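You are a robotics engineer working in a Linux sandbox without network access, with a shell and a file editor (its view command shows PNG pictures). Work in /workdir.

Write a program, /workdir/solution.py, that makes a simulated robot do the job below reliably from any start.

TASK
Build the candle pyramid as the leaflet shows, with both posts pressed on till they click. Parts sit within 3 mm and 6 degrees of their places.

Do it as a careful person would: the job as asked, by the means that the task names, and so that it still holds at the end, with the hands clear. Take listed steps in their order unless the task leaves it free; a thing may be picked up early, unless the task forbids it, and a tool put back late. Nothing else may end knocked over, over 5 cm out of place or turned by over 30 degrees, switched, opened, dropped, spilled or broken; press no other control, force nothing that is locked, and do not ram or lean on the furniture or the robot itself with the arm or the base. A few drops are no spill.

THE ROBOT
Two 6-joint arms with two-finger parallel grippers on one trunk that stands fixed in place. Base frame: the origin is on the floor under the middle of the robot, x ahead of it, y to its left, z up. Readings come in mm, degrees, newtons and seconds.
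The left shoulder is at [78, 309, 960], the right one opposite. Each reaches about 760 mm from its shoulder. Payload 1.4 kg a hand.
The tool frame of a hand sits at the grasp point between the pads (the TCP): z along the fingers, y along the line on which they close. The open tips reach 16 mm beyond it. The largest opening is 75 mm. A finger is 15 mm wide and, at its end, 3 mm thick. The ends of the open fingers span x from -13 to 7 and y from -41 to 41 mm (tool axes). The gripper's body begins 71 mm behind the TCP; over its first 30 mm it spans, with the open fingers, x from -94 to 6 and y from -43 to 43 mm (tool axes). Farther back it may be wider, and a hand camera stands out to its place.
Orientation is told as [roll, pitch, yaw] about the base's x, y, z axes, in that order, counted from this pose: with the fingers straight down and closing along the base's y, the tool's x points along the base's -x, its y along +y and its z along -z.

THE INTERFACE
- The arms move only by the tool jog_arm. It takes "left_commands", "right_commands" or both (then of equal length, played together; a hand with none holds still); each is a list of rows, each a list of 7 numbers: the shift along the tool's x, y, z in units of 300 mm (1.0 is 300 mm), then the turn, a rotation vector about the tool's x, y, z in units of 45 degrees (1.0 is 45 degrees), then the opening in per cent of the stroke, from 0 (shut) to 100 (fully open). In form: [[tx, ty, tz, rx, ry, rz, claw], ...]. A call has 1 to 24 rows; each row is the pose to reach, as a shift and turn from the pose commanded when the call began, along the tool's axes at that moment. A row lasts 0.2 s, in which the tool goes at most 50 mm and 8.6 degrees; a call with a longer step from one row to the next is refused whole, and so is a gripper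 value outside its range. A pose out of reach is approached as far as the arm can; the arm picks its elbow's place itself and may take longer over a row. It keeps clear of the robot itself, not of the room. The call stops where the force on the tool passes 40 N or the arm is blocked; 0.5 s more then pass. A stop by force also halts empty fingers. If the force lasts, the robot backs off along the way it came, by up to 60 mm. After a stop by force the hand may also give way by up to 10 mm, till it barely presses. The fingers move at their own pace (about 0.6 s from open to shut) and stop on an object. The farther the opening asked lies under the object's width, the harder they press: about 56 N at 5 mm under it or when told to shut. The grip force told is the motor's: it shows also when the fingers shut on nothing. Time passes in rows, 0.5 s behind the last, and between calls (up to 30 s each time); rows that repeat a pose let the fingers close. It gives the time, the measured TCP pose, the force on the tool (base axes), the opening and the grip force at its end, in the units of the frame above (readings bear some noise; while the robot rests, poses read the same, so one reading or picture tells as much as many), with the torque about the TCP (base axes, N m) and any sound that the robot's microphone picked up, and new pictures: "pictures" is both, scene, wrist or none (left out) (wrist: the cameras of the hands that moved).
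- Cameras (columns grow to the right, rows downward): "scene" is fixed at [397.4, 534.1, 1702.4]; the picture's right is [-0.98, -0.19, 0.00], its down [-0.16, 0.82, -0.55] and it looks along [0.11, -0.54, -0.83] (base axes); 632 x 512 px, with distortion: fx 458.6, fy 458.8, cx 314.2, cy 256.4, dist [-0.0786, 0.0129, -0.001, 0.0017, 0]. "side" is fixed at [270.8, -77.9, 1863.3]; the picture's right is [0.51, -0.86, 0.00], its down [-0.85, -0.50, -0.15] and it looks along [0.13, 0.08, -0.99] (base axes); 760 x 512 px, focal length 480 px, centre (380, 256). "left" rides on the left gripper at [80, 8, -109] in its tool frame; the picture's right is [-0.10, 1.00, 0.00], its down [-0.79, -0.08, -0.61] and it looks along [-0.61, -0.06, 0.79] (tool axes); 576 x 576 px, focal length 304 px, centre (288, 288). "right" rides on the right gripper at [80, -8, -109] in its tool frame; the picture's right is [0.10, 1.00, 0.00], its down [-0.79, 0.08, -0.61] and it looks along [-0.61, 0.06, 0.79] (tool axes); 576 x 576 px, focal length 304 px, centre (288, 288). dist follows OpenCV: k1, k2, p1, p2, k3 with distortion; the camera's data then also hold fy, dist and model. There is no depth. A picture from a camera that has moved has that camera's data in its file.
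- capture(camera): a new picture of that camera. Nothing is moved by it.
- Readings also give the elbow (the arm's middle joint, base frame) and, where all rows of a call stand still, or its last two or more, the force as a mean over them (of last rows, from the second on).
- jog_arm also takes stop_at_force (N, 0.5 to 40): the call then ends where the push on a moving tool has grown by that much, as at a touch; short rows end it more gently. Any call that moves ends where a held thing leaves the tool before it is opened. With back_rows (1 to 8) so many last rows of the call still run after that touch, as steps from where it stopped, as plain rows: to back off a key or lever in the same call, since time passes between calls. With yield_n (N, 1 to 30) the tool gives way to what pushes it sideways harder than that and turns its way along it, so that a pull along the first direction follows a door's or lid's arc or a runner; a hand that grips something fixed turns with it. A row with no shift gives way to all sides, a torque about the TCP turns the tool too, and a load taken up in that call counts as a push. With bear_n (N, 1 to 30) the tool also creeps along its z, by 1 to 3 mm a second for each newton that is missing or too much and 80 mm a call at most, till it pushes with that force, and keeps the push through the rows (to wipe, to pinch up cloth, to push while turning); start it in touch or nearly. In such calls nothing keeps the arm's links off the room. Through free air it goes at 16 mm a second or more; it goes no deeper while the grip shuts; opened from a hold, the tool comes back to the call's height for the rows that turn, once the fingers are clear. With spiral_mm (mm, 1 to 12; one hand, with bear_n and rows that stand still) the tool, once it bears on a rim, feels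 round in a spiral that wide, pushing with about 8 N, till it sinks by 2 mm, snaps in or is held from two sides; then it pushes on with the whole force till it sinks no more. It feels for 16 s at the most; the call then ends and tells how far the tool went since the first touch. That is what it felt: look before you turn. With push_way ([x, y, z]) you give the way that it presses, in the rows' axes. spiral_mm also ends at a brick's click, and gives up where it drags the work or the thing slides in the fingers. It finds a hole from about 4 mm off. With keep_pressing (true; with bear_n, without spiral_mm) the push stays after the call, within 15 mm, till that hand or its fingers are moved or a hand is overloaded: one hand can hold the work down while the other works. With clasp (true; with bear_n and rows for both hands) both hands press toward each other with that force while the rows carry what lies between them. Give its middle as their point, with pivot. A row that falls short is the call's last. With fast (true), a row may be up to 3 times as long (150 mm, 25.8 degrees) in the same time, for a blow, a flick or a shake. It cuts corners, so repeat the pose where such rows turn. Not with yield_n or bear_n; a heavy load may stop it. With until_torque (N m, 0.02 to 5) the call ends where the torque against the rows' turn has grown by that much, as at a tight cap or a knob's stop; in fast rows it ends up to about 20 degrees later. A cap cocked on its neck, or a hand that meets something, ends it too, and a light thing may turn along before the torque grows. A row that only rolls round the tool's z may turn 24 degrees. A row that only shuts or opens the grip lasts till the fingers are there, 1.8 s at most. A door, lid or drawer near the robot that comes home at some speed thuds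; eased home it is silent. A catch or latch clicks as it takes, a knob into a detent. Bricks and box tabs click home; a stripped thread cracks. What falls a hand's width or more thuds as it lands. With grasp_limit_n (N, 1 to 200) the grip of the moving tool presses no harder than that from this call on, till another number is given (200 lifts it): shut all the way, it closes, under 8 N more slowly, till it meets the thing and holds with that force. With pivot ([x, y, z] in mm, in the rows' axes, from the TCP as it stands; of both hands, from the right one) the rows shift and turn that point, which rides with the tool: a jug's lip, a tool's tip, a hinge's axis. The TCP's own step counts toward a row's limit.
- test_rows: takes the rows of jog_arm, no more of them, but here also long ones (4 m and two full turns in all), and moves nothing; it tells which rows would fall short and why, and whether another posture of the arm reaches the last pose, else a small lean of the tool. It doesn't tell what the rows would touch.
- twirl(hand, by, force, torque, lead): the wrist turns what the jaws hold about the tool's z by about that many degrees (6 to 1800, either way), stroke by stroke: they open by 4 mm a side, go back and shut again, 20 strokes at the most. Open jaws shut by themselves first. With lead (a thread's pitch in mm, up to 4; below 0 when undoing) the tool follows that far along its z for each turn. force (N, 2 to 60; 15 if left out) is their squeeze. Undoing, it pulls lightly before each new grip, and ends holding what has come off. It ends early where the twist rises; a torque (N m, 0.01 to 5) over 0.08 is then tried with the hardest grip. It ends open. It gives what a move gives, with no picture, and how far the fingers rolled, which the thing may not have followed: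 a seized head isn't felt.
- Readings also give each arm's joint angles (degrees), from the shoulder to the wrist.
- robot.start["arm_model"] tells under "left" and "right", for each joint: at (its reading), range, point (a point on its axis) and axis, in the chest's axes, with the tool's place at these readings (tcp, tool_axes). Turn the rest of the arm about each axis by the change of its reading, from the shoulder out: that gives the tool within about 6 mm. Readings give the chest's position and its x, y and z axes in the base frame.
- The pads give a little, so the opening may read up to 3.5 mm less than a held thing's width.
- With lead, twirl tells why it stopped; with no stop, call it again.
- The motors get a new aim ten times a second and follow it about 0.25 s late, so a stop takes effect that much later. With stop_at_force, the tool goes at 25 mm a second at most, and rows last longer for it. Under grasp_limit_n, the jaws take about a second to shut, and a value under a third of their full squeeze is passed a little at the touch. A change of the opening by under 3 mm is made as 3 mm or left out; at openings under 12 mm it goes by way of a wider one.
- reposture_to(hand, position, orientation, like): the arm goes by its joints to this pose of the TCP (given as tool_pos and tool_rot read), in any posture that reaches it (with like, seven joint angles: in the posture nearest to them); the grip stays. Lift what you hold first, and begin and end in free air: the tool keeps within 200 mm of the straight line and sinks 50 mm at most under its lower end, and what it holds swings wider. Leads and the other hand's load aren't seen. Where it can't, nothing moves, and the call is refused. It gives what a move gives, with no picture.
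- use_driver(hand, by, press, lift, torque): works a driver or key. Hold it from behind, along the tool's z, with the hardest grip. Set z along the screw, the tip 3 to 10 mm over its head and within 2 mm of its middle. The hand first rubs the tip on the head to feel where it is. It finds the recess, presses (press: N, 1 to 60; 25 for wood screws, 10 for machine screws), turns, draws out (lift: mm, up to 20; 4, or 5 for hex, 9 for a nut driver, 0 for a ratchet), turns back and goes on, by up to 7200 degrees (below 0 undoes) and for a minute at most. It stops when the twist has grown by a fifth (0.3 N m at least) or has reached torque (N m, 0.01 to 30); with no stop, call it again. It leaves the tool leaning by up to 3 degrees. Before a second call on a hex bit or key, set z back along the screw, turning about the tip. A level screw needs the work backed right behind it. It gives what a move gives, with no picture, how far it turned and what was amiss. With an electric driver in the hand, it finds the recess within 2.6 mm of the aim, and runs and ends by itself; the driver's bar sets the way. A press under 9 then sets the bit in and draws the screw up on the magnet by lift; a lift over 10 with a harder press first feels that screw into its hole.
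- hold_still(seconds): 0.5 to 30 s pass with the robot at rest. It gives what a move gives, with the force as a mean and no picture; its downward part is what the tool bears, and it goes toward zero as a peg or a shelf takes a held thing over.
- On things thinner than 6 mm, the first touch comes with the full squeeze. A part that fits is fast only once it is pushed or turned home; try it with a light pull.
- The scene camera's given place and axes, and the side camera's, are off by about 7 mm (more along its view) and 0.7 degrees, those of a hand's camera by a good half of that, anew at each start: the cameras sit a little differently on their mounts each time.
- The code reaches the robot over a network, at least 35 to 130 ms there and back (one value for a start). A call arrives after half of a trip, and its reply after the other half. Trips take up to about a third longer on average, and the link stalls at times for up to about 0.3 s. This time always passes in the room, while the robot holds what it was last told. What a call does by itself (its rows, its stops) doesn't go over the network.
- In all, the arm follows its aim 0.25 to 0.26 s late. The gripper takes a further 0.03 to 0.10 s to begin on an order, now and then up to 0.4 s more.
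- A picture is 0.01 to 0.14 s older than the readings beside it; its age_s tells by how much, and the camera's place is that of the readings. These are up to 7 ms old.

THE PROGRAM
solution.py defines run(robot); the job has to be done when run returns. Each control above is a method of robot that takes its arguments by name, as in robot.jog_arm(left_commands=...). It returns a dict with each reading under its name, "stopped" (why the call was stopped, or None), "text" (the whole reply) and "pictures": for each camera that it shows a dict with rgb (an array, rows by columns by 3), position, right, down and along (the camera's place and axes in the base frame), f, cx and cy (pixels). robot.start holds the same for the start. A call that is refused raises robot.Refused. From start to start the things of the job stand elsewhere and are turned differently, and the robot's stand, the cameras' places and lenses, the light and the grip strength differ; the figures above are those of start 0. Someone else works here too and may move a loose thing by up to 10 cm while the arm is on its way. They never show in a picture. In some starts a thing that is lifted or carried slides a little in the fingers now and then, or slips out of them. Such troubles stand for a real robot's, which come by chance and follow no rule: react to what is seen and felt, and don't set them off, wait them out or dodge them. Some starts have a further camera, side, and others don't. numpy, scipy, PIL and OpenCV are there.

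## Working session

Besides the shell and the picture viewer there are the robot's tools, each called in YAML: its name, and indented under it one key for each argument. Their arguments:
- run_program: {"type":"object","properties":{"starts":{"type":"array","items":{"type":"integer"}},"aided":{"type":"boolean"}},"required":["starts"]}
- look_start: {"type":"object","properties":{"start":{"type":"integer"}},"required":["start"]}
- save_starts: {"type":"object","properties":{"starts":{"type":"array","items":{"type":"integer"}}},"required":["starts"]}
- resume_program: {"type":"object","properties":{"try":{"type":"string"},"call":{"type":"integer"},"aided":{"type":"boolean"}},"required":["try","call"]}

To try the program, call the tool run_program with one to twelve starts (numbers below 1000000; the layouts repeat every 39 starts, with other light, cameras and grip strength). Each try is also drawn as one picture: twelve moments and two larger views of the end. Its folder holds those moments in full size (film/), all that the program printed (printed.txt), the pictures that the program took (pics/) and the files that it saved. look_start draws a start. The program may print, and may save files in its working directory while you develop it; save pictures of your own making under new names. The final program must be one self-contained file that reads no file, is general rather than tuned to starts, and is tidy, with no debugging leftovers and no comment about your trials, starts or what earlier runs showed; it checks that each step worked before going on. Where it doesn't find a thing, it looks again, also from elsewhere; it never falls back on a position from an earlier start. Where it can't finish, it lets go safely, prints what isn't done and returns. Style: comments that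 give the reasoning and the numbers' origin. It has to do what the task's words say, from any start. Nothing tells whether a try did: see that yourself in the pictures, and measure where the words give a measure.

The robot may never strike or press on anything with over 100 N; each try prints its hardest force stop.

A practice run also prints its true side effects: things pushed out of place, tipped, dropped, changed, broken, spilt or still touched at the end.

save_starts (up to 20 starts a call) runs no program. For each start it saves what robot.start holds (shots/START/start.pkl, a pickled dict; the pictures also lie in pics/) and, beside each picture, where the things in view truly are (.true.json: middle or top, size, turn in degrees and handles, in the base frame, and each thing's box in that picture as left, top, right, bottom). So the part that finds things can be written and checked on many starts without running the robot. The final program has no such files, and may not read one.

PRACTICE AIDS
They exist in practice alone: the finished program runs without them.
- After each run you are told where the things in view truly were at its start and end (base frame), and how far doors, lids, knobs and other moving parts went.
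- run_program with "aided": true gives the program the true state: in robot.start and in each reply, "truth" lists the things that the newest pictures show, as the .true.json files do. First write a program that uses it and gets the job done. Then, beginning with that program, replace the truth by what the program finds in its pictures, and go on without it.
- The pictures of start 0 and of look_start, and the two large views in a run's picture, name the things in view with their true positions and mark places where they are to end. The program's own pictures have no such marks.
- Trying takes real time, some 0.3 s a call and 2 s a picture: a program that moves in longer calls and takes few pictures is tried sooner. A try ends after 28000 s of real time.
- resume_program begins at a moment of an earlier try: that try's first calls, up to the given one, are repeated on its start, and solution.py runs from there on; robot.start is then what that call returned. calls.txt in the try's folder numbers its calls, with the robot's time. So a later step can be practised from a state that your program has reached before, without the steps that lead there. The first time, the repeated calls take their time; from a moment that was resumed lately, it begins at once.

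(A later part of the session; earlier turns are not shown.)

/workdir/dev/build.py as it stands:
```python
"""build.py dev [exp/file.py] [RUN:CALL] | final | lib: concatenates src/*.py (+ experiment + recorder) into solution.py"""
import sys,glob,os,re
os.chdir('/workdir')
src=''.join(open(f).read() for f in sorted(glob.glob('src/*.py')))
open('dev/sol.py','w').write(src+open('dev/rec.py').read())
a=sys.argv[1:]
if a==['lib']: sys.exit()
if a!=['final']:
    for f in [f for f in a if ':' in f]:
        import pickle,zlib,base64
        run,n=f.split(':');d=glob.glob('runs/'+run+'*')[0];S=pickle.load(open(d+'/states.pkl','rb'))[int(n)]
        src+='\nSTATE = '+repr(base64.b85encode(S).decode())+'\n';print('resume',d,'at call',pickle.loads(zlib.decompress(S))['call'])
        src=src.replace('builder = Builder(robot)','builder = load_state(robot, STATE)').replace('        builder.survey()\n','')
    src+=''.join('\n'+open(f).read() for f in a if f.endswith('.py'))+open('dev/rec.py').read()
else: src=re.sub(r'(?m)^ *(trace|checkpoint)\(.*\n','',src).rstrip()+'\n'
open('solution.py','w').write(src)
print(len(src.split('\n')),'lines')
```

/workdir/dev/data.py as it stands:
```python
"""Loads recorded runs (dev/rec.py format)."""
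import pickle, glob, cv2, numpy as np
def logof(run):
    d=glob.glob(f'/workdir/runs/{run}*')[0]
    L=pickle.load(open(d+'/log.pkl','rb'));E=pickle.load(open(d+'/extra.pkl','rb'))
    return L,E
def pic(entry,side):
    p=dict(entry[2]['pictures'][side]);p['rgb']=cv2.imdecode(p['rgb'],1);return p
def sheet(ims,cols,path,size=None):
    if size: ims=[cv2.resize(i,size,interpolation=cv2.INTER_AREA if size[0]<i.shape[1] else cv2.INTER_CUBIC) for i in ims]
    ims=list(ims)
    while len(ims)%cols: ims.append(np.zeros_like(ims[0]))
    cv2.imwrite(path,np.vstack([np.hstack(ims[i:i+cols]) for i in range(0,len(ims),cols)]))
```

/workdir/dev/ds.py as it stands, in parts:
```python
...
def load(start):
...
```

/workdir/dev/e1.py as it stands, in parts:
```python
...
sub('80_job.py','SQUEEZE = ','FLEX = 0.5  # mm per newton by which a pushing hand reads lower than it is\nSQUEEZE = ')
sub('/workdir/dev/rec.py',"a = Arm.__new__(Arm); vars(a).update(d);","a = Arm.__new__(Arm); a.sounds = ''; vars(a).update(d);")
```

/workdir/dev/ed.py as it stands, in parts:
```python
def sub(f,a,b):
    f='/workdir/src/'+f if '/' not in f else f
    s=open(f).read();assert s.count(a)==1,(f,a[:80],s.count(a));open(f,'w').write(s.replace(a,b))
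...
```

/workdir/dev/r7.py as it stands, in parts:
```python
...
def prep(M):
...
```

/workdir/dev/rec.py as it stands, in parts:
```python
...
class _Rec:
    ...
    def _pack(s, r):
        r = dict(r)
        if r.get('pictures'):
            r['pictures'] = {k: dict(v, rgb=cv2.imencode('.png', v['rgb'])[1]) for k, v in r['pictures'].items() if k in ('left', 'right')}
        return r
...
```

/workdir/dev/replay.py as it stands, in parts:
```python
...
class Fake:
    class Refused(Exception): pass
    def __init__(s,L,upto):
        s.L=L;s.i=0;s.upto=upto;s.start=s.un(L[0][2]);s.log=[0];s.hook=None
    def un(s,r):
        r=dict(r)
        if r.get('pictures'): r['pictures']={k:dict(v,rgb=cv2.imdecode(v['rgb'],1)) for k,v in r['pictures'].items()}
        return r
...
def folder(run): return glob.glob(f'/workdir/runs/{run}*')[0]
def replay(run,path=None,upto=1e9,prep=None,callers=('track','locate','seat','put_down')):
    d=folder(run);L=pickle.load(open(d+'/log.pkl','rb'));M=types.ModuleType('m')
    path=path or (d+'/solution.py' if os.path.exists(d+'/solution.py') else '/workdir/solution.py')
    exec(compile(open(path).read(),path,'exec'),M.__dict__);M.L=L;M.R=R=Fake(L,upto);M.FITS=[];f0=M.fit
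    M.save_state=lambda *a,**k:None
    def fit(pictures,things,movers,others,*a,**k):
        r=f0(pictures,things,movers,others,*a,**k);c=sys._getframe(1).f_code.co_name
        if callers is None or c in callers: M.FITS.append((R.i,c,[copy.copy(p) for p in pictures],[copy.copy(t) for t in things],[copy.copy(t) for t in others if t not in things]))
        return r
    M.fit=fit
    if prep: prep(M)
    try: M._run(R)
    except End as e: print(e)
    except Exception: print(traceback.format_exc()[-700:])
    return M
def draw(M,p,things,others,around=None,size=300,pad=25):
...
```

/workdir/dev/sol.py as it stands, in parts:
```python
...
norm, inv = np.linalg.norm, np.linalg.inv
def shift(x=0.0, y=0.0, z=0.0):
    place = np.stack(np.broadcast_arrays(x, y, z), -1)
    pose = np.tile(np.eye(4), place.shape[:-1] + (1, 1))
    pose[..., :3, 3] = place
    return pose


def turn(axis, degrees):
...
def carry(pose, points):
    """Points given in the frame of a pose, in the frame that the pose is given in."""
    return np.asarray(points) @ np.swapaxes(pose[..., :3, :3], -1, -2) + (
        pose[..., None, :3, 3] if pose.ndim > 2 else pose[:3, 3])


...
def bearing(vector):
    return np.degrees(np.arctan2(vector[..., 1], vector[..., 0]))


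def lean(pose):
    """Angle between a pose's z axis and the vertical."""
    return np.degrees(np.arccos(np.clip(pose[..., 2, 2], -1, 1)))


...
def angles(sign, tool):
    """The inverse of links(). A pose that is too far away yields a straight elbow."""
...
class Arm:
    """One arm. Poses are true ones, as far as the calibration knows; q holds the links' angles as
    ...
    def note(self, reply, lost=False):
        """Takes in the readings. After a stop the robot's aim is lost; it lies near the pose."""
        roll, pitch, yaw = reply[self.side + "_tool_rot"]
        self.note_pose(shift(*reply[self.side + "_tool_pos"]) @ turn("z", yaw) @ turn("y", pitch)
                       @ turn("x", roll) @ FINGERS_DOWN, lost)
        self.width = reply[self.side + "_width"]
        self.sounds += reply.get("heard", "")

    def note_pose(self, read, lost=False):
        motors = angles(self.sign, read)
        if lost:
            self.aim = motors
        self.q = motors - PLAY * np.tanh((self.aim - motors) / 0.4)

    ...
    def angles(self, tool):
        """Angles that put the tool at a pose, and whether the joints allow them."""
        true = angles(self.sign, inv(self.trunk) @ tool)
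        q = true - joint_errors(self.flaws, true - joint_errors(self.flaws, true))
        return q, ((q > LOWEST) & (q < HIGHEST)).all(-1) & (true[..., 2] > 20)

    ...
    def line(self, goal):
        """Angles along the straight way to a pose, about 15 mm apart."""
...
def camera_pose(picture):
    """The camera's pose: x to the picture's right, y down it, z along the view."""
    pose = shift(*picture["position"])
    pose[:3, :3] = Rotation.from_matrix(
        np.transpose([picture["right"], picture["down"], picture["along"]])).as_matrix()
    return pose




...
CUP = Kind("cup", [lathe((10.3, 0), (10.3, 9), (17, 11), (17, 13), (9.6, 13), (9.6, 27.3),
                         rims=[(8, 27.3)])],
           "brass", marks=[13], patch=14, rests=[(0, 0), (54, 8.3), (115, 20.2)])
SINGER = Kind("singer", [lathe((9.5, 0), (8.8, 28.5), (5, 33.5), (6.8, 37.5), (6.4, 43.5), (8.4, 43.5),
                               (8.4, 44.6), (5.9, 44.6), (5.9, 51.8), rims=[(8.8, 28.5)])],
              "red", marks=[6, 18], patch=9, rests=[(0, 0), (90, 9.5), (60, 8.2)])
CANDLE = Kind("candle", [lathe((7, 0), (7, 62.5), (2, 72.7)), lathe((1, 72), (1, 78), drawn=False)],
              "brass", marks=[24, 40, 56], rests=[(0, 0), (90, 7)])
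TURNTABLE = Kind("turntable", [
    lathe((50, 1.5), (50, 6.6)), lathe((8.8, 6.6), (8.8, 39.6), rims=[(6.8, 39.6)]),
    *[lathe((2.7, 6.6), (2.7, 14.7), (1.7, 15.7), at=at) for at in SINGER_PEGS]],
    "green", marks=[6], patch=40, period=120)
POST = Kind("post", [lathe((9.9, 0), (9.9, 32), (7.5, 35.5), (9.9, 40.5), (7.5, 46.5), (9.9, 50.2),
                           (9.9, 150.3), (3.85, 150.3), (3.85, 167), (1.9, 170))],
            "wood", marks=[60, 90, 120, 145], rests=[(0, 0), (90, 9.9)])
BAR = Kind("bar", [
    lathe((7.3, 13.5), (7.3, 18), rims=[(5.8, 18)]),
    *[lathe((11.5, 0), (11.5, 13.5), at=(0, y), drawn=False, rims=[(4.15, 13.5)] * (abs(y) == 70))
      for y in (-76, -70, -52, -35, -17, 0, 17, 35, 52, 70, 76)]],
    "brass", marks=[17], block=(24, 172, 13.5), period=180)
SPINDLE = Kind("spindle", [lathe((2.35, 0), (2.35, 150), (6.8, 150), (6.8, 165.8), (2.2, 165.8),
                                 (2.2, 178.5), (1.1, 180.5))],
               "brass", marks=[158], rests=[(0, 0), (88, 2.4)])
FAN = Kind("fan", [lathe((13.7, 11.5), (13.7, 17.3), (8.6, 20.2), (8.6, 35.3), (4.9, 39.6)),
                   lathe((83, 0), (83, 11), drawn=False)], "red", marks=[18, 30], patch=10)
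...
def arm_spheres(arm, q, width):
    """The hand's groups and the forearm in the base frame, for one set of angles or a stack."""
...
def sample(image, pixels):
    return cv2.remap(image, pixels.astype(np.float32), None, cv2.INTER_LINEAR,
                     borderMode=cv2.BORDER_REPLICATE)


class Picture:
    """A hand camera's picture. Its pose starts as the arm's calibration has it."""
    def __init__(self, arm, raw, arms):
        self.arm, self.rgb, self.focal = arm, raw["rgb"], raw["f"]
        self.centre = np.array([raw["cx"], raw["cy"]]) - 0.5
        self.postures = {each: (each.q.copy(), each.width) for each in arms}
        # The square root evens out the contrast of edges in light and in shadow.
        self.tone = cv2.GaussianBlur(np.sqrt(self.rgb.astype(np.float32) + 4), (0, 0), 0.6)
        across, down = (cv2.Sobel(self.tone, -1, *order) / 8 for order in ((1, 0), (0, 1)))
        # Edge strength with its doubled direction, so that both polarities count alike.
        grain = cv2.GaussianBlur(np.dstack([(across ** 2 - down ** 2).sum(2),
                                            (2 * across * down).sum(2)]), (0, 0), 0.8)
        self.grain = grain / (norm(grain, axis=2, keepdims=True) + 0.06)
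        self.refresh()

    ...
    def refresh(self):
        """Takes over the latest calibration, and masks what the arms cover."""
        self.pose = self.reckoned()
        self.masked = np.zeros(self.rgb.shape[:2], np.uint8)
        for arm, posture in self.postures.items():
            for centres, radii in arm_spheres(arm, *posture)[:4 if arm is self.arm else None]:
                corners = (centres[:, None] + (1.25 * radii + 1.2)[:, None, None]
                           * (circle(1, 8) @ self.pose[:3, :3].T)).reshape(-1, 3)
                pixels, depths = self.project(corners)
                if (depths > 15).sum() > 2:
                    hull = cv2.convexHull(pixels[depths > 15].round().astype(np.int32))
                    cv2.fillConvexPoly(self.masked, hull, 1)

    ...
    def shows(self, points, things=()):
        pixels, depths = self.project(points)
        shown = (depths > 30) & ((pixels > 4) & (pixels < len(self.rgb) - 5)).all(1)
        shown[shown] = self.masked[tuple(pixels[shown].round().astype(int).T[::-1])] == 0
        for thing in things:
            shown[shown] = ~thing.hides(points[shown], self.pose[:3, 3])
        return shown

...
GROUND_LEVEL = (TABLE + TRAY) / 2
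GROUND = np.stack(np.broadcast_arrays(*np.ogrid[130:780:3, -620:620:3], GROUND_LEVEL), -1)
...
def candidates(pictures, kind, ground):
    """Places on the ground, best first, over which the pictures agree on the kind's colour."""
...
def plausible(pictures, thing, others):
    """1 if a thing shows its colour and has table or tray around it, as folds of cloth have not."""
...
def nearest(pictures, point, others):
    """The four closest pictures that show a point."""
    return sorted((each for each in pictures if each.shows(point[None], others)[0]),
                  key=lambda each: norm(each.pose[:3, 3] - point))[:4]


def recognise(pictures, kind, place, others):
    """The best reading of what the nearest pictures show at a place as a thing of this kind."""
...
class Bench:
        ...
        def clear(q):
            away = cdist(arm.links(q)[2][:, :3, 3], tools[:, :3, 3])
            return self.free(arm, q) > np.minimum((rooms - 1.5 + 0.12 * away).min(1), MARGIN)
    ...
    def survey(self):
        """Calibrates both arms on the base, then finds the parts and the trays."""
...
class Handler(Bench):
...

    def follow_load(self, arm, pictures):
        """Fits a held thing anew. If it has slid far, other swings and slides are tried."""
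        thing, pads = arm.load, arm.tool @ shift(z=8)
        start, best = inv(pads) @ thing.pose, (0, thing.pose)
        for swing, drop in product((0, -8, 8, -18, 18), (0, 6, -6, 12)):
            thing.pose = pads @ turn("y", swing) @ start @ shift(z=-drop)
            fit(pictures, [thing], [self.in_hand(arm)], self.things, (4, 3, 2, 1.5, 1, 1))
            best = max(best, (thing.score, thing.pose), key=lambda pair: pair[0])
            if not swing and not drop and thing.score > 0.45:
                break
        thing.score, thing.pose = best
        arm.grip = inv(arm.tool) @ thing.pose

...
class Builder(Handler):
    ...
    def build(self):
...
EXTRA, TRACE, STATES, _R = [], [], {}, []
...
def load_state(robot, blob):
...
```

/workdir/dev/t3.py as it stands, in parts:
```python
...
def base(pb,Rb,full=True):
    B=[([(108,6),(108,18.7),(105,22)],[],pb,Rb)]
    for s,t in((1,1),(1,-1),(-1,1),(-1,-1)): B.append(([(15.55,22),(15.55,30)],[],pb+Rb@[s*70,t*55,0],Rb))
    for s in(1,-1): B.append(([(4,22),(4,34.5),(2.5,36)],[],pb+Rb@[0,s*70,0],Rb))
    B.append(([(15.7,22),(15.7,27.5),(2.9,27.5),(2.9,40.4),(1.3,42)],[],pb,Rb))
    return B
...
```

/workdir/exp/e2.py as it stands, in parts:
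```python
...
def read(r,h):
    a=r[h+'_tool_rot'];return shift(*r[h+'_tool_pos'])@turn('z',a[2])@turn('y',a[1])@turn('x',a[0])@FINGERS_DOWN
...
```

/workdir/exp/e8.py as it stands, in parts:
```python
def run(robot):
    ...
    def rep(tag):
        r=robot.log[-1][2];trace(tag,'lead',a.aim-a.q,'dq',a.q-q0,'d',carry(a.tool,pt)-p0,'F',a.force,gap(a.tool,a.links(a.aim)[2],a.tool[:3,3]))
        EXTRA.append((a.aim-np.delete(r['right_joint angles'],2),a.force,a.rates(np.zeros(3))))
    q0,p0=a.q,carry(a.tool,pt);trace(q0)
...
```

View /workdir/runs/027_start103/film.png

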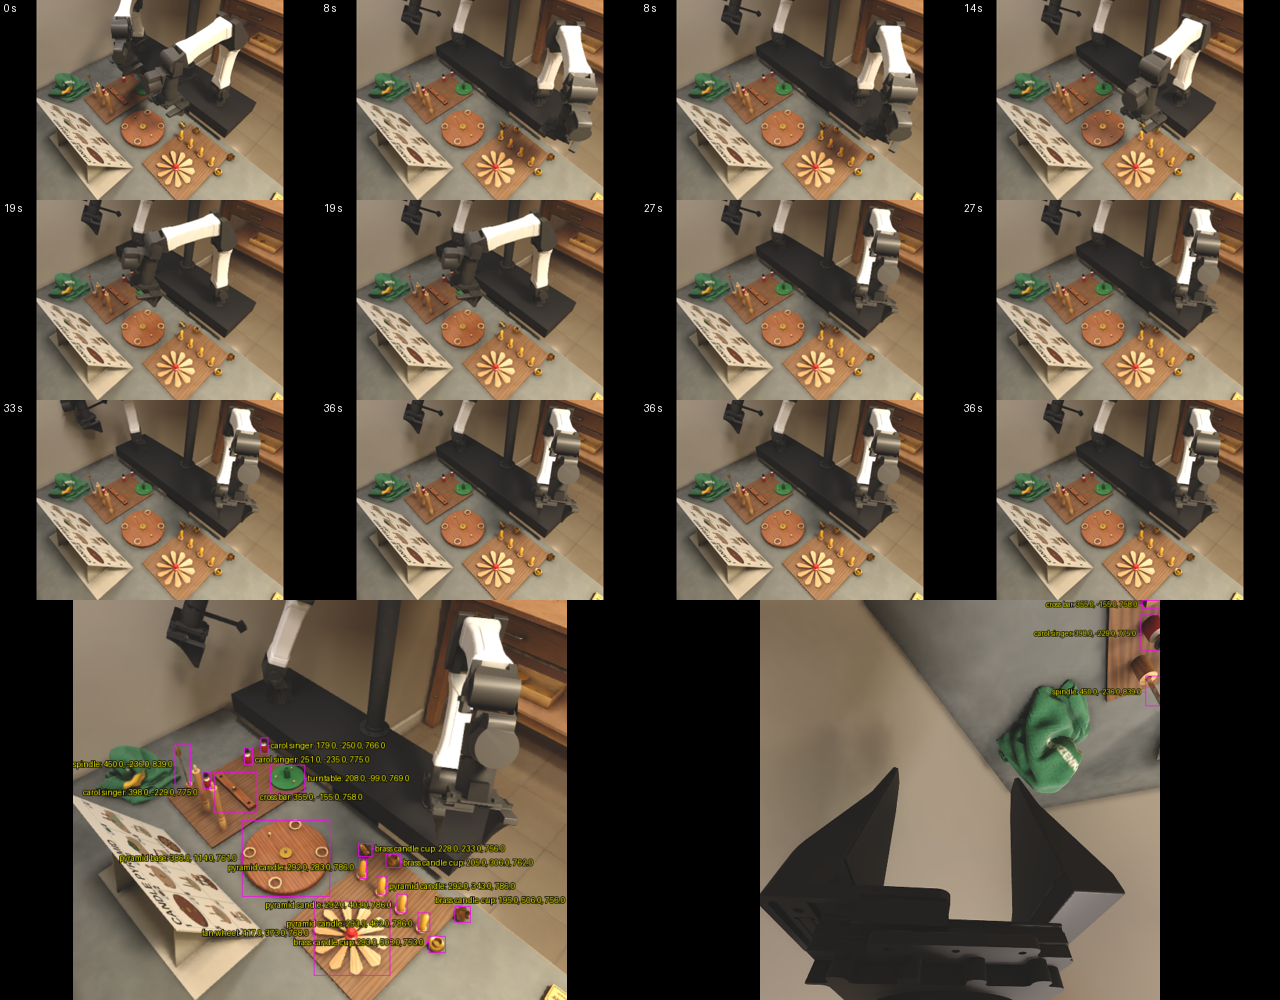

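```bash
cd /workdir/dev && cat > w1.py <<'E'
from sol import *
import pickle,json,glob
from data import sheet
L=pickle.load(open('../runs/027_start103/log.pkl','rb'))
for i in (0,21,22,24):
    r=L[i][2];print(i,L[i][0],r.get('right_tool_pos'),r.get('right_tool_rot'),r.get('right_force'))
r=L[24][2];q=np.delete(r['right_joint angles'],2)
class A:
    def links(s,q): return links(-1,q)
for c,rad in arm_spheres(A(),q,75): k=(c[:,1]-rad).argmin();print(c[k].round(),rad[k])
# top views of z=740 from the scene camera
ims=[]
for s in [25,0,17,23,29,33,36,38,2,18,8,14]:
    J=json.load(open(glob.glob(f'../shots/{s}/pics/*scene.json')[0]));im=cv2.imread(glob.glob(f'../shots/{s}/pics/*scene.png')[0])
    X,Y=np.meshgrid(np.arange(1100,0,-5.),np.arange(950,-950,-5.),indexing='ij');P=np.dstack([X,Y,0*X+740])-J['position']
    R=np.array([J['right'],J['down'],J['along']]);c=P.reshape(-1,3)@R.T
    f=J.get('f',J.get('fx'));uv=cv2.projectPoints(c,np.zeros(3),np.zeros(3),np.array([[f,0,J['cx']],[0,J.get('fy',f),J['cy']],[0,0,1]]),np.array(J.get('dist',[0]*5),float))[0].reshape(*X.shape,2).astype(np.float32)
    o=cv2.remap(im,uv,None,1)
    for y in (-700,-600,-500,500,600,700): cv2.line(o,((950-y)//5,0),((950-y)//5,220),(0,255,255) if abs(y)==600 else (255,255,0),1)
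    cv2.putText(o,str(s),(5,15),0,.5,(255,255,255),1);ims.append(o)
sheet(ims,4,'../v/x.png')
E
python w1.py
```

```text
0 start [269.3, -53.7, 968.0] [-0.2, -0.8, 0.6] [-0.5, 0.1, 0.1]
21 jog_arm [241.0, -473.8, 1008.8] [1.0, 3.3, -7.5] [-6.4, 6.5, -3.2]
22 jog_arm [232.3, -474.6, 1011.1] [0.8, 2.8, -7.3] [6.0, -2.4, 3.0]
24 jog_arm [247.1, -435.3, 1039.9] [1.2, -30.3, -35.2] [2.0, -3.7, 4.3]
[ 304. -415. 1133.] 13.0
[ 246. -498. 1131.] 13.0
[ 250. -473. 1151.] 20
[ 229. -426. 1161.] 32
[ 195. -402. 1145.] 7
[ 178. -389. 1269.] 42
[ 208. -412. 1205.] 42
```

View /workdir/v/x.png

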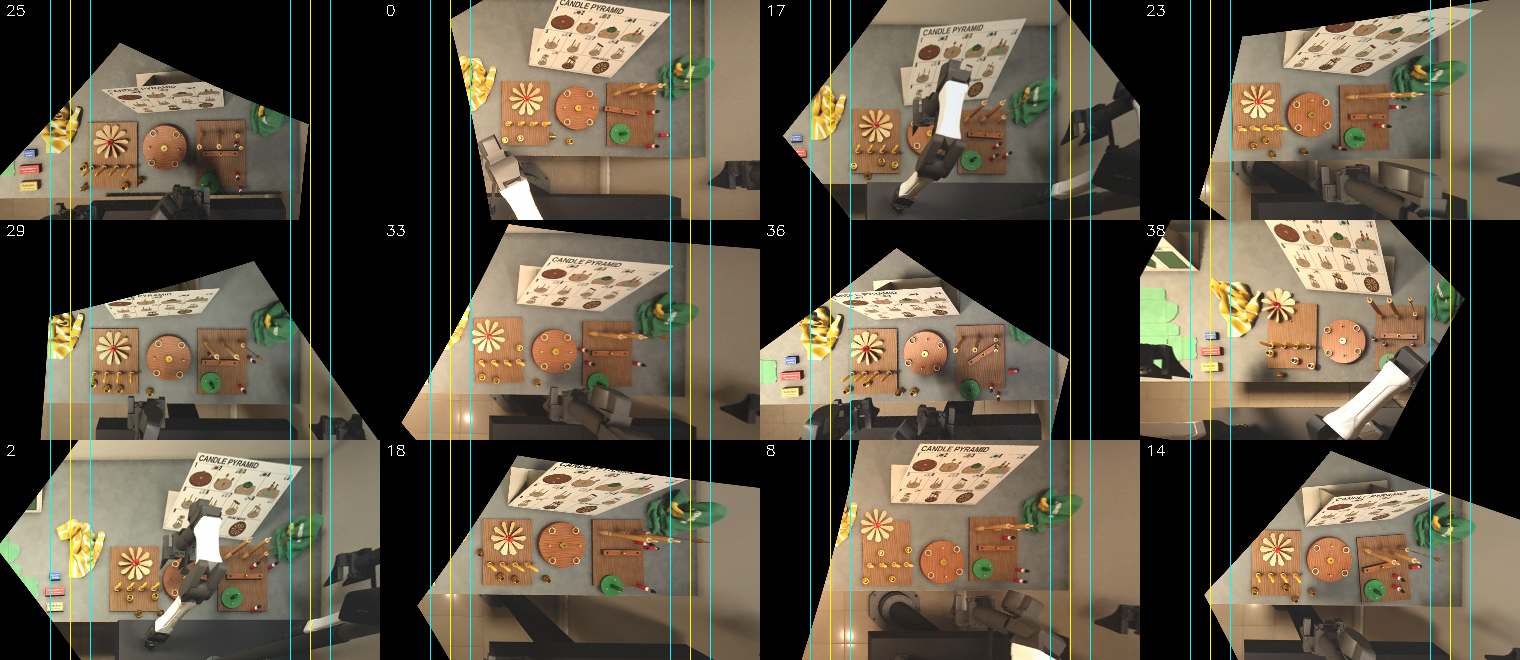

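```bash
cd /workdir/dev && cat > rp.py <<'E'
"""rp(run, call, upto, cur=False): replays build() from the checkpoint at or before `call`; cur=True uses the current source."""
import os;os.environ['OPENBLAS_NUM_THREADS']='1'
from replay import *
import io,contextlib,zlib
_L={}
def log(run):
    if run not in _L: _L.clear();_L[run]=pickle.load(open(folder(run)+'/log.pkl','rb'))
    return _L[run]
def module(path):
    M=types.ModuleType('m');sys.modules['m']=M;exec(compile(open(path).read(),path,'exec'),M.__dict__);M.FITS=[];return M
_M={}
def rp(run,call,upto,cur=False,prep=None,callers=('track','locate','sits','follow_load'),go=True):
    d=folder(run);L=log(run);path='/workdir/dev/sol.py' if cur else d+'/solution.py'
    key=open(path).read()
    if key not in _M: _M[key]=module(path);_M[key].fit0=_M[key].fit
    M=_M[key];M.FITS=[];M.TRACE.clear();M.L=L;M.R=R=Fake(L,upto);M._R[:]=[R];M.LIMIT=(1e9,99)
    def fit(pictures,things,movers,others,*a,**k):
        r=M.fit0(pictures,things,movers,others,*a,**k);c=sys._getframe(1).f_code.co_name
        if callers is None or c in callers: M.FITS.append((R.i,c,[copy.copy(p) for p in pictures],[copy.copy(t) for t in things],[copy.copy(t) for t in others if t not in things]))
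        return r
    M.fit=fit
    if prep: prep(M)
    if call==0: M.B=M.Builder(R)
    else:
        S=pickle.load(open(d+'/states.pkl','rb'));n=max(k for k in S if k<=call);R.i=n;R.log=[0]*(n+1);M.B=M.load_state(R,S[n])
    if go:
        try:
            with contextlib.redirect_stdout(io.StringIO()):
                if call==0: M.B.survey()
                M.B.build()
        except End as e: M.end=str(e)
    return M
def tiles(M,fits,size=240,pad=25,whole=False,tag=''):
    ims=[]
    for i,c,P,T,O in fits:
        for p in P:
            im=draw(M,p,T,O,None if whole else T[-1],size,pad);cv2.putText(im,f'{tag} {i} {c[:4]} {T[-1].score:.2f} n{T[-1].seen}',(3,14),0,.45,(255,255,255),1,cv2.LINE_AA);ims.append(im)
    return ims
E
cat > r9.py <<'E'
from rp import *
ims=[]
for s,cs in [(84,[190,310,359,406]),(94,[82,156,260,389]),(116,[223,288]),(97,[162])]:
    for c in cs:
        M=rp(f'027_start{s}',c,c);F=M.FITS[-2:] if c in(190,223,162,406) else M.FITS[-1:]
        ims+=tiles(M,F,tag=s,pad=40)
sheet(ims,5,'../v/x.png')
E
time python r9.py
```

```text
real	1m7.819s
user	1m7.091s
sys	0m0.688s
```

View /workdir/v/x.png

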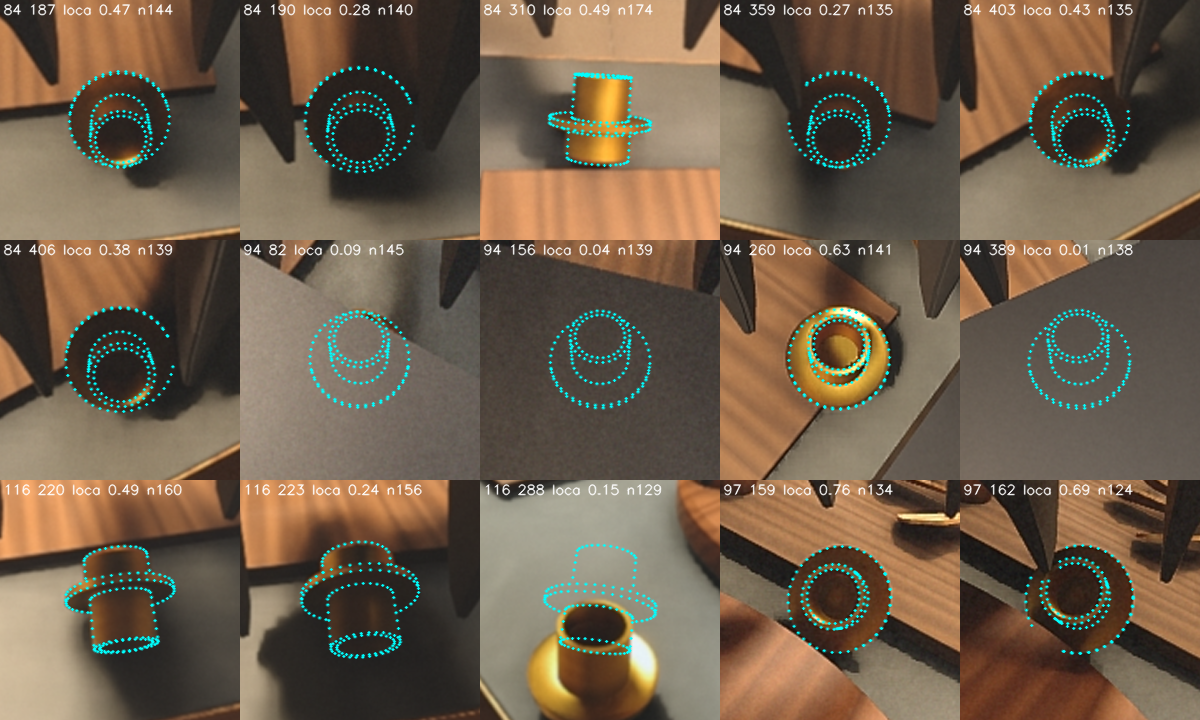

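```bash
cd /workdir/dev && cat > p1.py <<'E'
from rp import *
import cProfile,pstats,resource,time
t=time.time();M=rp('027_start110',200,200,go=False);print('load',time.time()-t,resource.getrusage(0).ru_maxrss/1e3)
def prof(*a):
    p=cProfile.Profile();p.enable();M=rp(*a);p.disable();s=io.StringIO();pstats.Stats(p,stream=s).sort_stats('cumtime').print_stats('solution',22)
    print(M.end,resource.getrusage(0).ru_maxrss/1e3);print('\n'.join(l[:60]+l[l.rfind('('):] for l in s.getvalue().split('\n') if 'solution' in l and 'List' not in l).replace('/workdir/runs/0',''))
prof('027_start110',0,100);prof('027_start110',300,400)
E
python p1.py; grep -n "^15[39]\|^16[0-5]" ../runs/027_start97/trace.txt; python -c "import threadpoolctl" ; python -c "
import numpy,cv2;numpy.show_config()" | grep -i "name\|openblas conf" | head -5
```

```text
load 0.5219156742095947 194.668
end of log 787.4
        1    0.000    0.000   68.459   68.459 /workdir/runs/(survey)
        1    0.000    0.000   41.925   41.925 /workdir/runs/(find_parts)
        8    0.008    0.001   41.925    5.241 /workdir/runs/(find)
       87    0.006    0.000   37.679    0.433 /workdir/runs/(recognise)
     3453    7.860    0.002   32.541    0.009 /workdir/runs/(snap)
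     2121    0.011    0.000   24.642    0.012 /workdir/runs/(<lambda>)
        3    0.001    0.000   21.239    7.080 /workdir/runs/(sight)
    16758    0.924    0.000   18.547    0.001 /workdir/runs/(edges)
      481    0.848    0.002   15.465    0.032 /workdir/runs/(fit)
    23011    1.739    0.000   14.756    0.001 /workdir/runs/(shows)
       42    0.004    0.000   13.680    0.326 /workdir/runs/(sight_base)
    88412    4.019    0.000   10.941    0.000 /workdir/runs/(hides)
      835    0.638    0.001    9.543    0.011 /workdir/runs/(votes)
      266    0.002    0.000    9.397    0.035 /workdir/runs/(refine)
     1331    0.005    0.000    7.912    0.006 /workdir/runs/(<lambda>)
        3    0.000    0.000    7.481    2.494 /workdir/runs/(calibrate)
     1522    0.129    0.000    7.395    0.005 /workdir/runs/(misses)
    27804    0.118    0.000    5.057    0.000 /workdir/runs/(links)
     7040    1.640    0.000    4.895    0.001 /workdir/runs/(search)
    26852    0.047    0.000    4.829    0.000 /workdir/runs/(reckoned)
    30685    0.034    0.000    4.126    0.000 /workdir/runs/(sample)
    28110    0.457    0.000    4.089    0.000 /workdir/runs/(links)
end of log 865.876
        1    0.000    0.000   14.049   14.049 /workdir/runs/(build)
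        4    0.000    0.000   14.040    3.510 /workdir/runs/(advance)
        3    0.000    0.000    7.756    2.585 /workdir/runs/(run)
       12    0.001    0.000    7.065    0.589 /workdir/runs/(track)
     2490    0.221    0.000    6.464    0.003 /workdir/runs/(edges)
        9    0.000    0.000    5.641    0.627 /workdir/runs/(look)
      319    0.903    0.003    5.036    0.016 /workdir/runs/(clearance)
        8    0.002    0.000    4.904    0.613 /workdir/runs/(find_turn)
      328    0.002    0.000    4.900    0.015 /workdir/runs/(merit)
      906    0.065    0.000    4.891    0.005 /workdir/runs/(snap)
     1230    0.004    0.000    4.882    0.004 /workdir/runs/(<genexpr>)
        3    0.000    0.000    3.876    1.292 /workdir/runs/(approach)
        3    0.000    0.000    3.846    1.282 /workdir/runs/(enter)
     2490    0.190    0.000    3.130    0.001 /workdir/runs/(shows)
       35    0.039    0.001    2.969    0.085 /workdir/runs/(efforts)
        4    0.000    0.000    2.929    0.732 /workdir/runs/(plan)
       14    0.000    0.000    2.928    0.209 /workdir/runs/(both)
    18205    1.351    0.000    2.905    0.000 /workdir/runs/(hides)
       47    0.068    0.001    2.418    0.051 /workdir/runs/(fit)
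      152    0.001    0.000    2.313    0.015 /workdir/runs/(free)
       14    0.000    0.000    1.448    0.103 /workdir/runs/(travel)
       14    0.016    0.001    1.396    0.100 /workdir/runs/(route)
58:153   track 0.67
59:153   sits cup [0.7 -0.3 -0.5] 0.86 0.65 278
60:153 == cup call 153
61:153 plan cup [564.3 80.0 756.2] 54.05 3.99
62:153   right tilt 20.00 
63:159   locate [1.8 -2.3 1.4] 0.76
64:162   locate [-1.0 0.4 -0.7] 0.69
65:163   at [-5.5 -1.7 -7.6 0.5 0.8 0.4]
66:164   width 0.00 19.20
67:165 HITCH the fingers missed the cup
      "name": "gcc",
      "name": "cython",
      "name": "gcc",
      "name": "scipy-openblas",
      "openblas configuration": "OpenBLAS 0.3.30  USE64BITINT DYNAMIC_ARCH NO_AFFINITY Haswell MAX_THREADS=64",Traceback (most recent call last):
  File "<string>", line 1, in <module>
    import threadpoolctl
ModuleNotFoundError: No module named 'threadpoolctl'
numpy/__config__.py:155: UserWarning: Install `pyyaml` for better output
  warnings.warn("Install `pyyaml` for better output", stacklevel=1)
```

```bash
cd /workdir/dev && cat ds.py data.py c3.py; ls; ls ../runs/027_start110/pics | head -4;  ls ../runs/027_start79/pics | tail -3; cat ../runs/027_start79/pics/084_*.json
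```

```text
"""Dataset helpers on top of the built library."""
from sol import *
import sol
from data import logof,pic,sheet
np.set_printoptions(precision=2,suppress=True,linewidth=200)
STARTS=(39,40,41,49,52,55,57,61,64,75,76)
class Fake:
    Refused=Exception
    def __init__(s,L):
        s.start=dict(L[0][2]);s.start['pictures']={k:pic(L[0],k) for k in('left','right')}
def load(start):
    L,E=logof(f"{'015' if start==39 else '016'}_start{start}")
    r=Fake(L);arms=[Arm(r,s) for s in('left','right')];P=[]
    for tag,side,q,aim,width,i,qo in E:
        a=arms[side=='right'];o=arms[side=='left'];a.q,a.width,o.q=q,width,qo
        p=Picture(a,pic(L[i],side),arms);p.tag=tag;P.append(p)
    T={}
    for _,_,rep in L:
        for t in rep.get('truth',[]): T[(t['name'],tuple(t['centre']))]=t
    return arms,P,list(T.values())
def draw(p,things,size=None,around=None,pad=14,mask=False):
    im=np.ascontiguousarray(p.rgb[...,::-1]);uv=[p.edges(t,things)[1] for t in things]
    if mask: im=im.copy();im[p.masked>0,0]=120
    if around is None: lo,w=np.zeros(2),576;size=size or 576
    else:
        u=p.project(carry(around.pose,around.kind.outline(carry(inv(around.pose),p.pose[:3,3]))[0]))[0]
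        lo,hi=u.min(0)-pad,u.max(0)+pad;w=(hi-lo).max();lo=(lo+hi)/2-w/2;size=size or 380
    k=size/w;im=cv2.warpAffine(im,np.array([[k,0,-k*lo[0]],[0,k,-k*lo[1]]]),(size,size),flags=cv2.INTER_CUBIC)
    for u in uv:
        for x in np.clip((u-lo)*k,-99,3000): cv2.circle(im,(int(x[0]*8),int(x[1]*8)),7,(255,255,0),-1,cv2.LINE_AA,3)
    return np.ascontiguousarray(im[::-1,::-1])
import pickle
def loadcal(s):
    arms,P,T=load(s);A,bp,S=pickle.load(open(f'/workdir/dev/cal_{s}.pkl','rb'))
    for a,x in zip(arms,A): a.flaws,a.mount,a.grey,a.trunk=x
    for p in P:p.refresh()
    return arms,P,T,Thing(BASE,bp),[(P[i],x) for i,x in S.items()]
NAMES={'brass candle cup':CUP,'pyramid candle':CANDLE,'turntable':TURNTABLE,'carol singer':SINGER,'cross bar':BAR,'spindle':SPINDLE,'fan wheel':FAN,'turned post':POST}
def truths(T,base):
    """true things in the calibrated frame: (kind, middle, yaw, tilt)"""
    tb=[t for t in T if t['name']=='pyramid base'][0];y=tb['yaw']+90;y+=round((bearing(base.pose[:,0])-y)/180)*180
    G=base.pose@inv(shift(*tb['centre'][:2],740)@turn('z',y));o=[]
    for t in T:
        if t['name'] in NAMES: o.append((NAMES[t['name']],carry(G,t['centre']),t['yaw']+bearing(G[:,0]),t.get('tilt',0)))
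        if t['name']=='spindle':
            for d in(80,166): o.append((POST,carry(G@shift(*t['centre'])@turn('z',t['yaw']+90),(0,d,-5)),0,0))
    k=[]
    for x in o:
        if not any(y[0] is x[0] and norm(y[1]-x[1])<12 for y in k): k.append(x)
    return k
def nearest(P,t,n=3,things=()):
    c=[(len(p.edges(t,things)[0])/norm(p.pose[:3,3]-t.middle())**1.5,i) for i,p in enumerate(P)]
    return [P[i] for v,i in sorted(c)[::-1][:n] if v>0]
"""Loads recorded runs (dev/rec.py format)."""
import pickle, glob, cv2, numpy as np
def logof(run):
    d=glob.glob(f'/workdir/runs/{run}*')[0]
    L=pickle.load(open(d+'/log.pkl','rb'));E=pickle.load(open(d+'/extra.pkl','rb'))
    return L,E
def pic(entry,side):
    p=dict(entry[2]['pictures'][side]);p['rgb']=cv2.imdecode(p['rgb'],1);return p
def sheet(ims,cols,path,size=None):
    if size: ims=[cv2.resize(i,size,interpolation=cv2.INTER_AREA if size[0]<i.shape[1] else cv2.INTER_CUBIC) for i in ims]
    ims=list(ims)
    while len(ims)%cols: ims.append(np.zeros_like(ims[0]))
    cv2.imwrite(path,np.vstack([np.hstack(ims[i:i+cols]) for i in range(0,len(ims),cols)]))
from ds import *
import sys,time,pickle
ims=[]
for s in map(int,sys.argv[1:]):
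    arms,P,T,base,S=loadcal(s);TT=truths(T,base)
    B=Bench.__new__(Bench);B.arms=arms;B.base=base;B.things=[base];B.inspect=lambda p:(print("   inspect",p.round()),[])[1];t0=time.time()
    for a in arms: balance_colours(a,P,base)
    for k in PARTS: B.find(P,k)
    t1=time.time();B.map_floor(P)
    o=[]
    for t in B.things:
        if t.kind in PARTS:
            m=[x for x in TT if x[0] is t.kind and norm(x[1]-t.middle())<12]
            if not m: o.append(f'FALSE {t.kind.name} {t.score:.2f} {t.middle()}')
            elif m[0][3]>5 or lean(t.pose)>5: o.append(f'{t.kind.name} tilt {lean(t.pose):.0f}/{m[0][3]} dyaw {(bearing(t.pose[:,2])-m[0][2]+180)%360-180:.0f}')
    print(s,sum(t.kind in PARTS for t in B.things),round(t1-t0),round(time.time()-t1),'min score %.2f'%min(t.score for t in B.things if t.kind in PARTS),'; '.join(o))
    im=np.dstack([np.minimum(B.room*4,255),np.minimum(B.room*4,255),(B.floor>745)*200]).astype(np.uint8)
    ims.append(np.ascontiguousarray(im[::-1,::-1]))
    pickle.dump((B.floor,B.room,[(t.kind.name,t.pose) for t in B.things]),open(f'floor_{s}.pkl','wb'))
sheet(ims,3,f'/workdir/v/floor{sys.argv[1]}.png')
a1.py
a2.py
a3.py
a4.py
a5.py
a6.py
b1.py
b10.py
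b11.py
b2.py
b3.py
b4.pkl
b4.py
b5.py
b6.py
b7.py
b8.py
b9.py
build.py
c1.py
c2.py
c3.py
c3a.txt
c3b.txt
c4.py
c5.py
c6.py
cal6.pkl
cal6x.pkl
cal_39.pkl
cal_40.pkl
cal_41.pkl
cal_49.pkl
cal_52.pkl
cal_55.pkl
cal_57.pkl
cal_61.pkl
cal_64.pkl
cal_75.pkl
cal_76.pkl
data.py
dims.py
ds.py
e1.py
ed.py
f1.py
f1a.txt
f1b.txt
f2.py
f3.py
f4.py
fitdev.py
floor_39.pkl
floor_40.pkl
floor_41.pkl
floor_49.pkl
floor_52.pkl
floor_55.pkl
floor_57.pkl
floor_61.pkl
floor_64.pkl
floor_75.pkl
floor_76.pkl
lay.py
lib0.py
lib1.py
mock.py
p1.py
r1.py
r2.py
r3.py
r4.py
r5.py
r6.py
r7.pkl
r7.py
r8.py
r9.py
rec.py
replay.py
rp.py
sol.py
src_ctx5
t1.py
t2.py
t3.py
t4.py
t5.py
t6.py
util.py
w1.py
000_left.json
000_left.png
000_right.json
000_right.png
100_left.png
103_left.json
103_left.pngcat: '../runs/027_start79/pics/084_*.json': No such file or directory
```

```bash
cd /workdir/dev && cat > /tmp/p.py <<'E'
import sys;sys.path.insert(0,'/workdir/dev')
from ed import *
sub('40_vision.py','''    return cv2.remap(image, pixels.astype(np.float32), None, cv2.INTER_LINEAR,
                     borderMode=cv2.BORDER_REPLICATE)
''','''    """Values between the pixels of an image that is stored in thousandths."""
    return cv2.remap(image, pixels.astype(np.float32), None, cv2.INTER_LINEAR,
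                     borderMode=cv2.BORDER_REPLICATE) * np.float32(1e-3)
''')
sub('40_vision.py','''        self.arm, self.rgb, self.focal = arm, raw["rgb"], raw["f"]
''','''        self.arm, self.focal = arm, raw["f"]
''')
sub('40_vision.py','''        self.tone = cv2.GaussianBlur(np.sqrt(self.rgb.astype(np.float32) + 4), (0, 0), 0.6)
        across, down = (cv2.Sobel(self.tone, -1, *order) / 8 for order in ((1, 0), (0, 1)))
''','''        tone = cv2.GaussianBlur(np.sqrt(raw["rgb"].astype(np.float32) + 4), (0, 0), 0.6)
        across, down = (cv2.Sobel(tone, -1, *order) / 8 for order in ((1, 0), (0, 1)))
''')
sub('40_vision.py','''        self.grain = grain / (norm(grain, axis=2, keepdims=True) + 0.06)
''','''        grain /= norm(grain, axis=2, keepdims=True) + 0.06
        self.tone, self.grain = np.int16(1000 * tone), np.int16(1000 * grain)
''')
sub('40_vision.py','np.zeros(self.rgb.shape[:2], np.uint8)','np.zeros(self.tone.shape[:2], np.uint8)')
sub('40_vision.py','len(self.rgb) - 5','len(self.tone) - 5')
sub('/workdir/dev/replay.py','im=np.ascontiguousarray(p.rgb[...,::-1]);',"im=np.ascontiguousarray((p.rgb if hasattr(p,'rgb') else np.clip((p.tone/1e3)**2-4,0,255).astype(np.uint8))[...,::-1]);")
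sub('/workdir/dev/replay.py',"dict(v,rgb=cv2.imdecode(v['rgb'],1))","dict(v,rgb=cv2.imdecode(v['rgb'],1) if v['rgb'] is not None else np.ascontiguousarray(cv2.imread(f'{s.dir}/pics/{s.i+s.off:03d}_{k}.png')[...,::-1]))")
sub('/workdir/dev/replay.py',"    def __init__(s,L,upto):\n        s.L=L;","    def __init__(s,L,upto,dir=None,off=0):\n        s.dir,s.off=dir,off;s.L=L;")
sub('/workdir/dev/rp.py',"Fake(L,upto)","Fake(L,upto,d,offset(d))")
sub('/workdir/dev/rp.py',"_M={}","def offset(d):\n    S=pickle.load(open(d+'/states.pkl','rb'));n=min(S,default=None);return 0 if n is None else pickle.loads(zlib.decompress(S[n]))['call']-n\n_M={}")
sub('/workdir/dev/rec.py',"dict(v, rgb=cv2.imencode('.png', v['rgb'])[1])","dict(v, rgb=None if hasattr(s, '_on') and len(s.log) else cv2.imencode('.png', v['rgb'])[1])".replace("hasattr(s, '_on') and len(s.log)","'log' in vars(s)"))
sub('/workdir/dev/rec.py',"        r = dict(r)\n","        r = dict(r, real=_time.time(), cpu=_time.process_time())\n")
E
python /tmp/p.py; python build.py lib; cat > bank.py <<'E'
"""Bank(run): pictures and truth of a recorded try, for the current source."""
import os;os.environ['OPENBLAS_NUM_THREADS']='1'
import sol;from sol import *
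import pickle,glob,zlib,time
from replay import Fake,draw,folder
from data import sheet
from rp import offset
np.set_printoptions(precision=1,suppress=True,linewidth=200)
NAMES={'brass candle cup':CUP,'pyramid candle':CANDLE,'turntable':TURNTABLE,'carol singer':SINGER,'cross bar':BAR,'spindle':SPINDLE,'fan wheel':FAN,'turned post':POST}
class Bank:
    def __init__(s,run):
        s.d=folder(run);s.L=L=pickle.load(open(s.d+'/log.pkl','rb'));s.R=Fake(L,1e9,s.d,offset(s.d));s.S=pickle.load(open(s.d+'/states.pkl','rb'));s.B=s.state(min(s.S))
        arms=[Arm(s.R,x) for x in('left','right')];s.Q={}
        for i,(n,k,r) in enumerate(L):
            for a in arms:
                if n=='jog_arm' and a.side+'_commands' in k and 'refused' not in r:
                    w=np.array(k[a.side+'_commands'][-1]);D=shift(*w[:3]*300);D[:3,:3]=Rotation.from_rotvec(w[3:6]*45,degrees=True).as_matrix()
                    a.aim=angles(a.sign,links(a.sign,a.aim)[2]@D);a.note(r,bool(r['stopped'] or 'out of reach' in r['text']))
                if n=='capture' and k['camera']==a.side: a.note_pose(camera_pose(r['pictures'][a.side])@inv(a.given_mount))
            s.Q[i]=[(a.q,a.width,a.aim) for a in arms]
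        s.caps=[i for i,(n,k,r) in enumerate(L) if n=='capture' and k['camera']!='scene']
        tb=[t for i in range(len(L)) for t in L[i][2].get('truth',[]) if t['name']=='pyramid base'][0];y=tb['yaw']+90;y+=round((bearing(s.B.base.pose[:,0])-y)/180)*180
        s.G=s.B.base.pose@inv(shift(*tb['centre'][:2],740)@turn('z',y))
    def state(s,n): return load_state(s.R,s.S[max(k for k in s.S if k<=n)])
    def pose(s,i):
        for a,(q,w,aim) in zip(s.B.arms,s.Q[i]): a.q,a.width,a.aim=q,w,aim
    def pic(s,i):
        s.pose(i);s.R.i=i;side=s.L[i][1]['camera'];p=Picture(s.B.arms[side=='right'],s.R.un(s.L[i][2])['pictures'][side],s.B.arms);p.i=i;return p
    def truth(s,i=0): return [(NAMES[t['name']],carry(s.G,t['centre']),t['yaw']+bearing(s.G[:,0]),t['tilt']) for t in s.L[i][2]['truth'] if t['name'] in NAMES]
E
cat > g1.py <<'E'
from bank import *
ims=[]
for st in (81,84,94,97,110,115,116):
    K=Bank(f'027_start{st}');P=[K.pic(i) for i in K.caps[:28]];C=candidates(P,CUP,GROUND);others=[t for t in K.B.things if t.kind is not CUP];o=[]
    for k,m,yaw,tilt in K.truth():
        if k is CUP:
            d=norm(C[:,:2]-m[:2],axis=1);j=d.argmin();t=recognise(P,CUP,C[j] if d[j]<15 else np.r_[m[:2],GROUND_LEVEL],others);N=nearest(P,m,others)
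            o.append(f'[{tilt} rank {j} d{d[j]:.0f} sc {t.score:.2f} pl {plausible(N,t,others):.2f} lean {lean(t.pose):.0f}]')
            if tilt: ims+=[draw(sol,p,[t],others,t,130,12) for p in (N*4)[:4]]
    print(st,len(C),*o)
sheet(ims,12,'../v/x.png')
E
time python g1.py
```

```text
81 53 [0 rank 8 d3 sc 0.63 pl 1.00 lean 1] [54 rank 5 d5 sc 0.32 pl 0.57 lean 53] [0 rank 7 d11 sc 0.56 pl 1.00 lean 2] [0 rank 1 d2 sc 0.63 pl 1.00 lean 1]
84 42 [0 rank 7 d3 sc 0.53 pl 1.00 lean 1] [0 rank 1 d2 sc 0.56 pl 1.00 lean 1] [115 rank 5 d2 sc 0.63 pl 1.00 lean 120] [54 rank 9 d2 sc 0.31 pl 1.00 lean 119]
94 54 [0 rank 8 d3 sc 0.60 pl 1.00 lean 1] [0 rank 7 d12 sc 0.61 pl 1.00 lean 0] [0 rank 6 d5 sc 0.63 pl 1.00 lean 1] [0 rank 9 d3 sc 0.53 pl 1.00 lean 1]
97 41 [0 rank 4 d11 sc 0.66 pl 1.00 lean 1] [0 rank 3 d4 sc 0.67 pl 1.00 lean 0] [54 rank 8 d3 sc 0.17 pl 0.33 lean 55] [54 rank 2 d8 sc 0.66 pl 1.00 lean 54]
110 47 [54 rank 6 d4 sc 0.66 pl 1.00 lean 54] [0 rank 4 d4 sc 0.68 pl 1.00 lean 1] [0 rank 2 d3 sc 0.62 pl 1.00 lean 1] [0 rank 1 d4 sc 0.64 pl 1.00 lean 1]
115 34 [0 rank 2 d5 sc 0.60 pl 1.00 lean 2] [0 rank 4 d10 sc 0.63 pl 1.00 lean 2] [0 rank 5 d2 sc 0.60 pl 1.00 lean 1] [0 rank 1 d4 sc 0.61 pl 1.00 lean 1]
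116 35 [0 rank 2 d1 sc 0.51 pl 1.00 lean 2] [116 rank 4 d3 sc 0.42 pl 1.00 lean 117] [0 rank 1 d0 sc 0.55 pl 1.00 lean 2] [0 rank 0 d2 sc 0.52 pl 1.00 lean 1]
real	0m26.898s
user	0m26.425s
sys	0m0.408s
```

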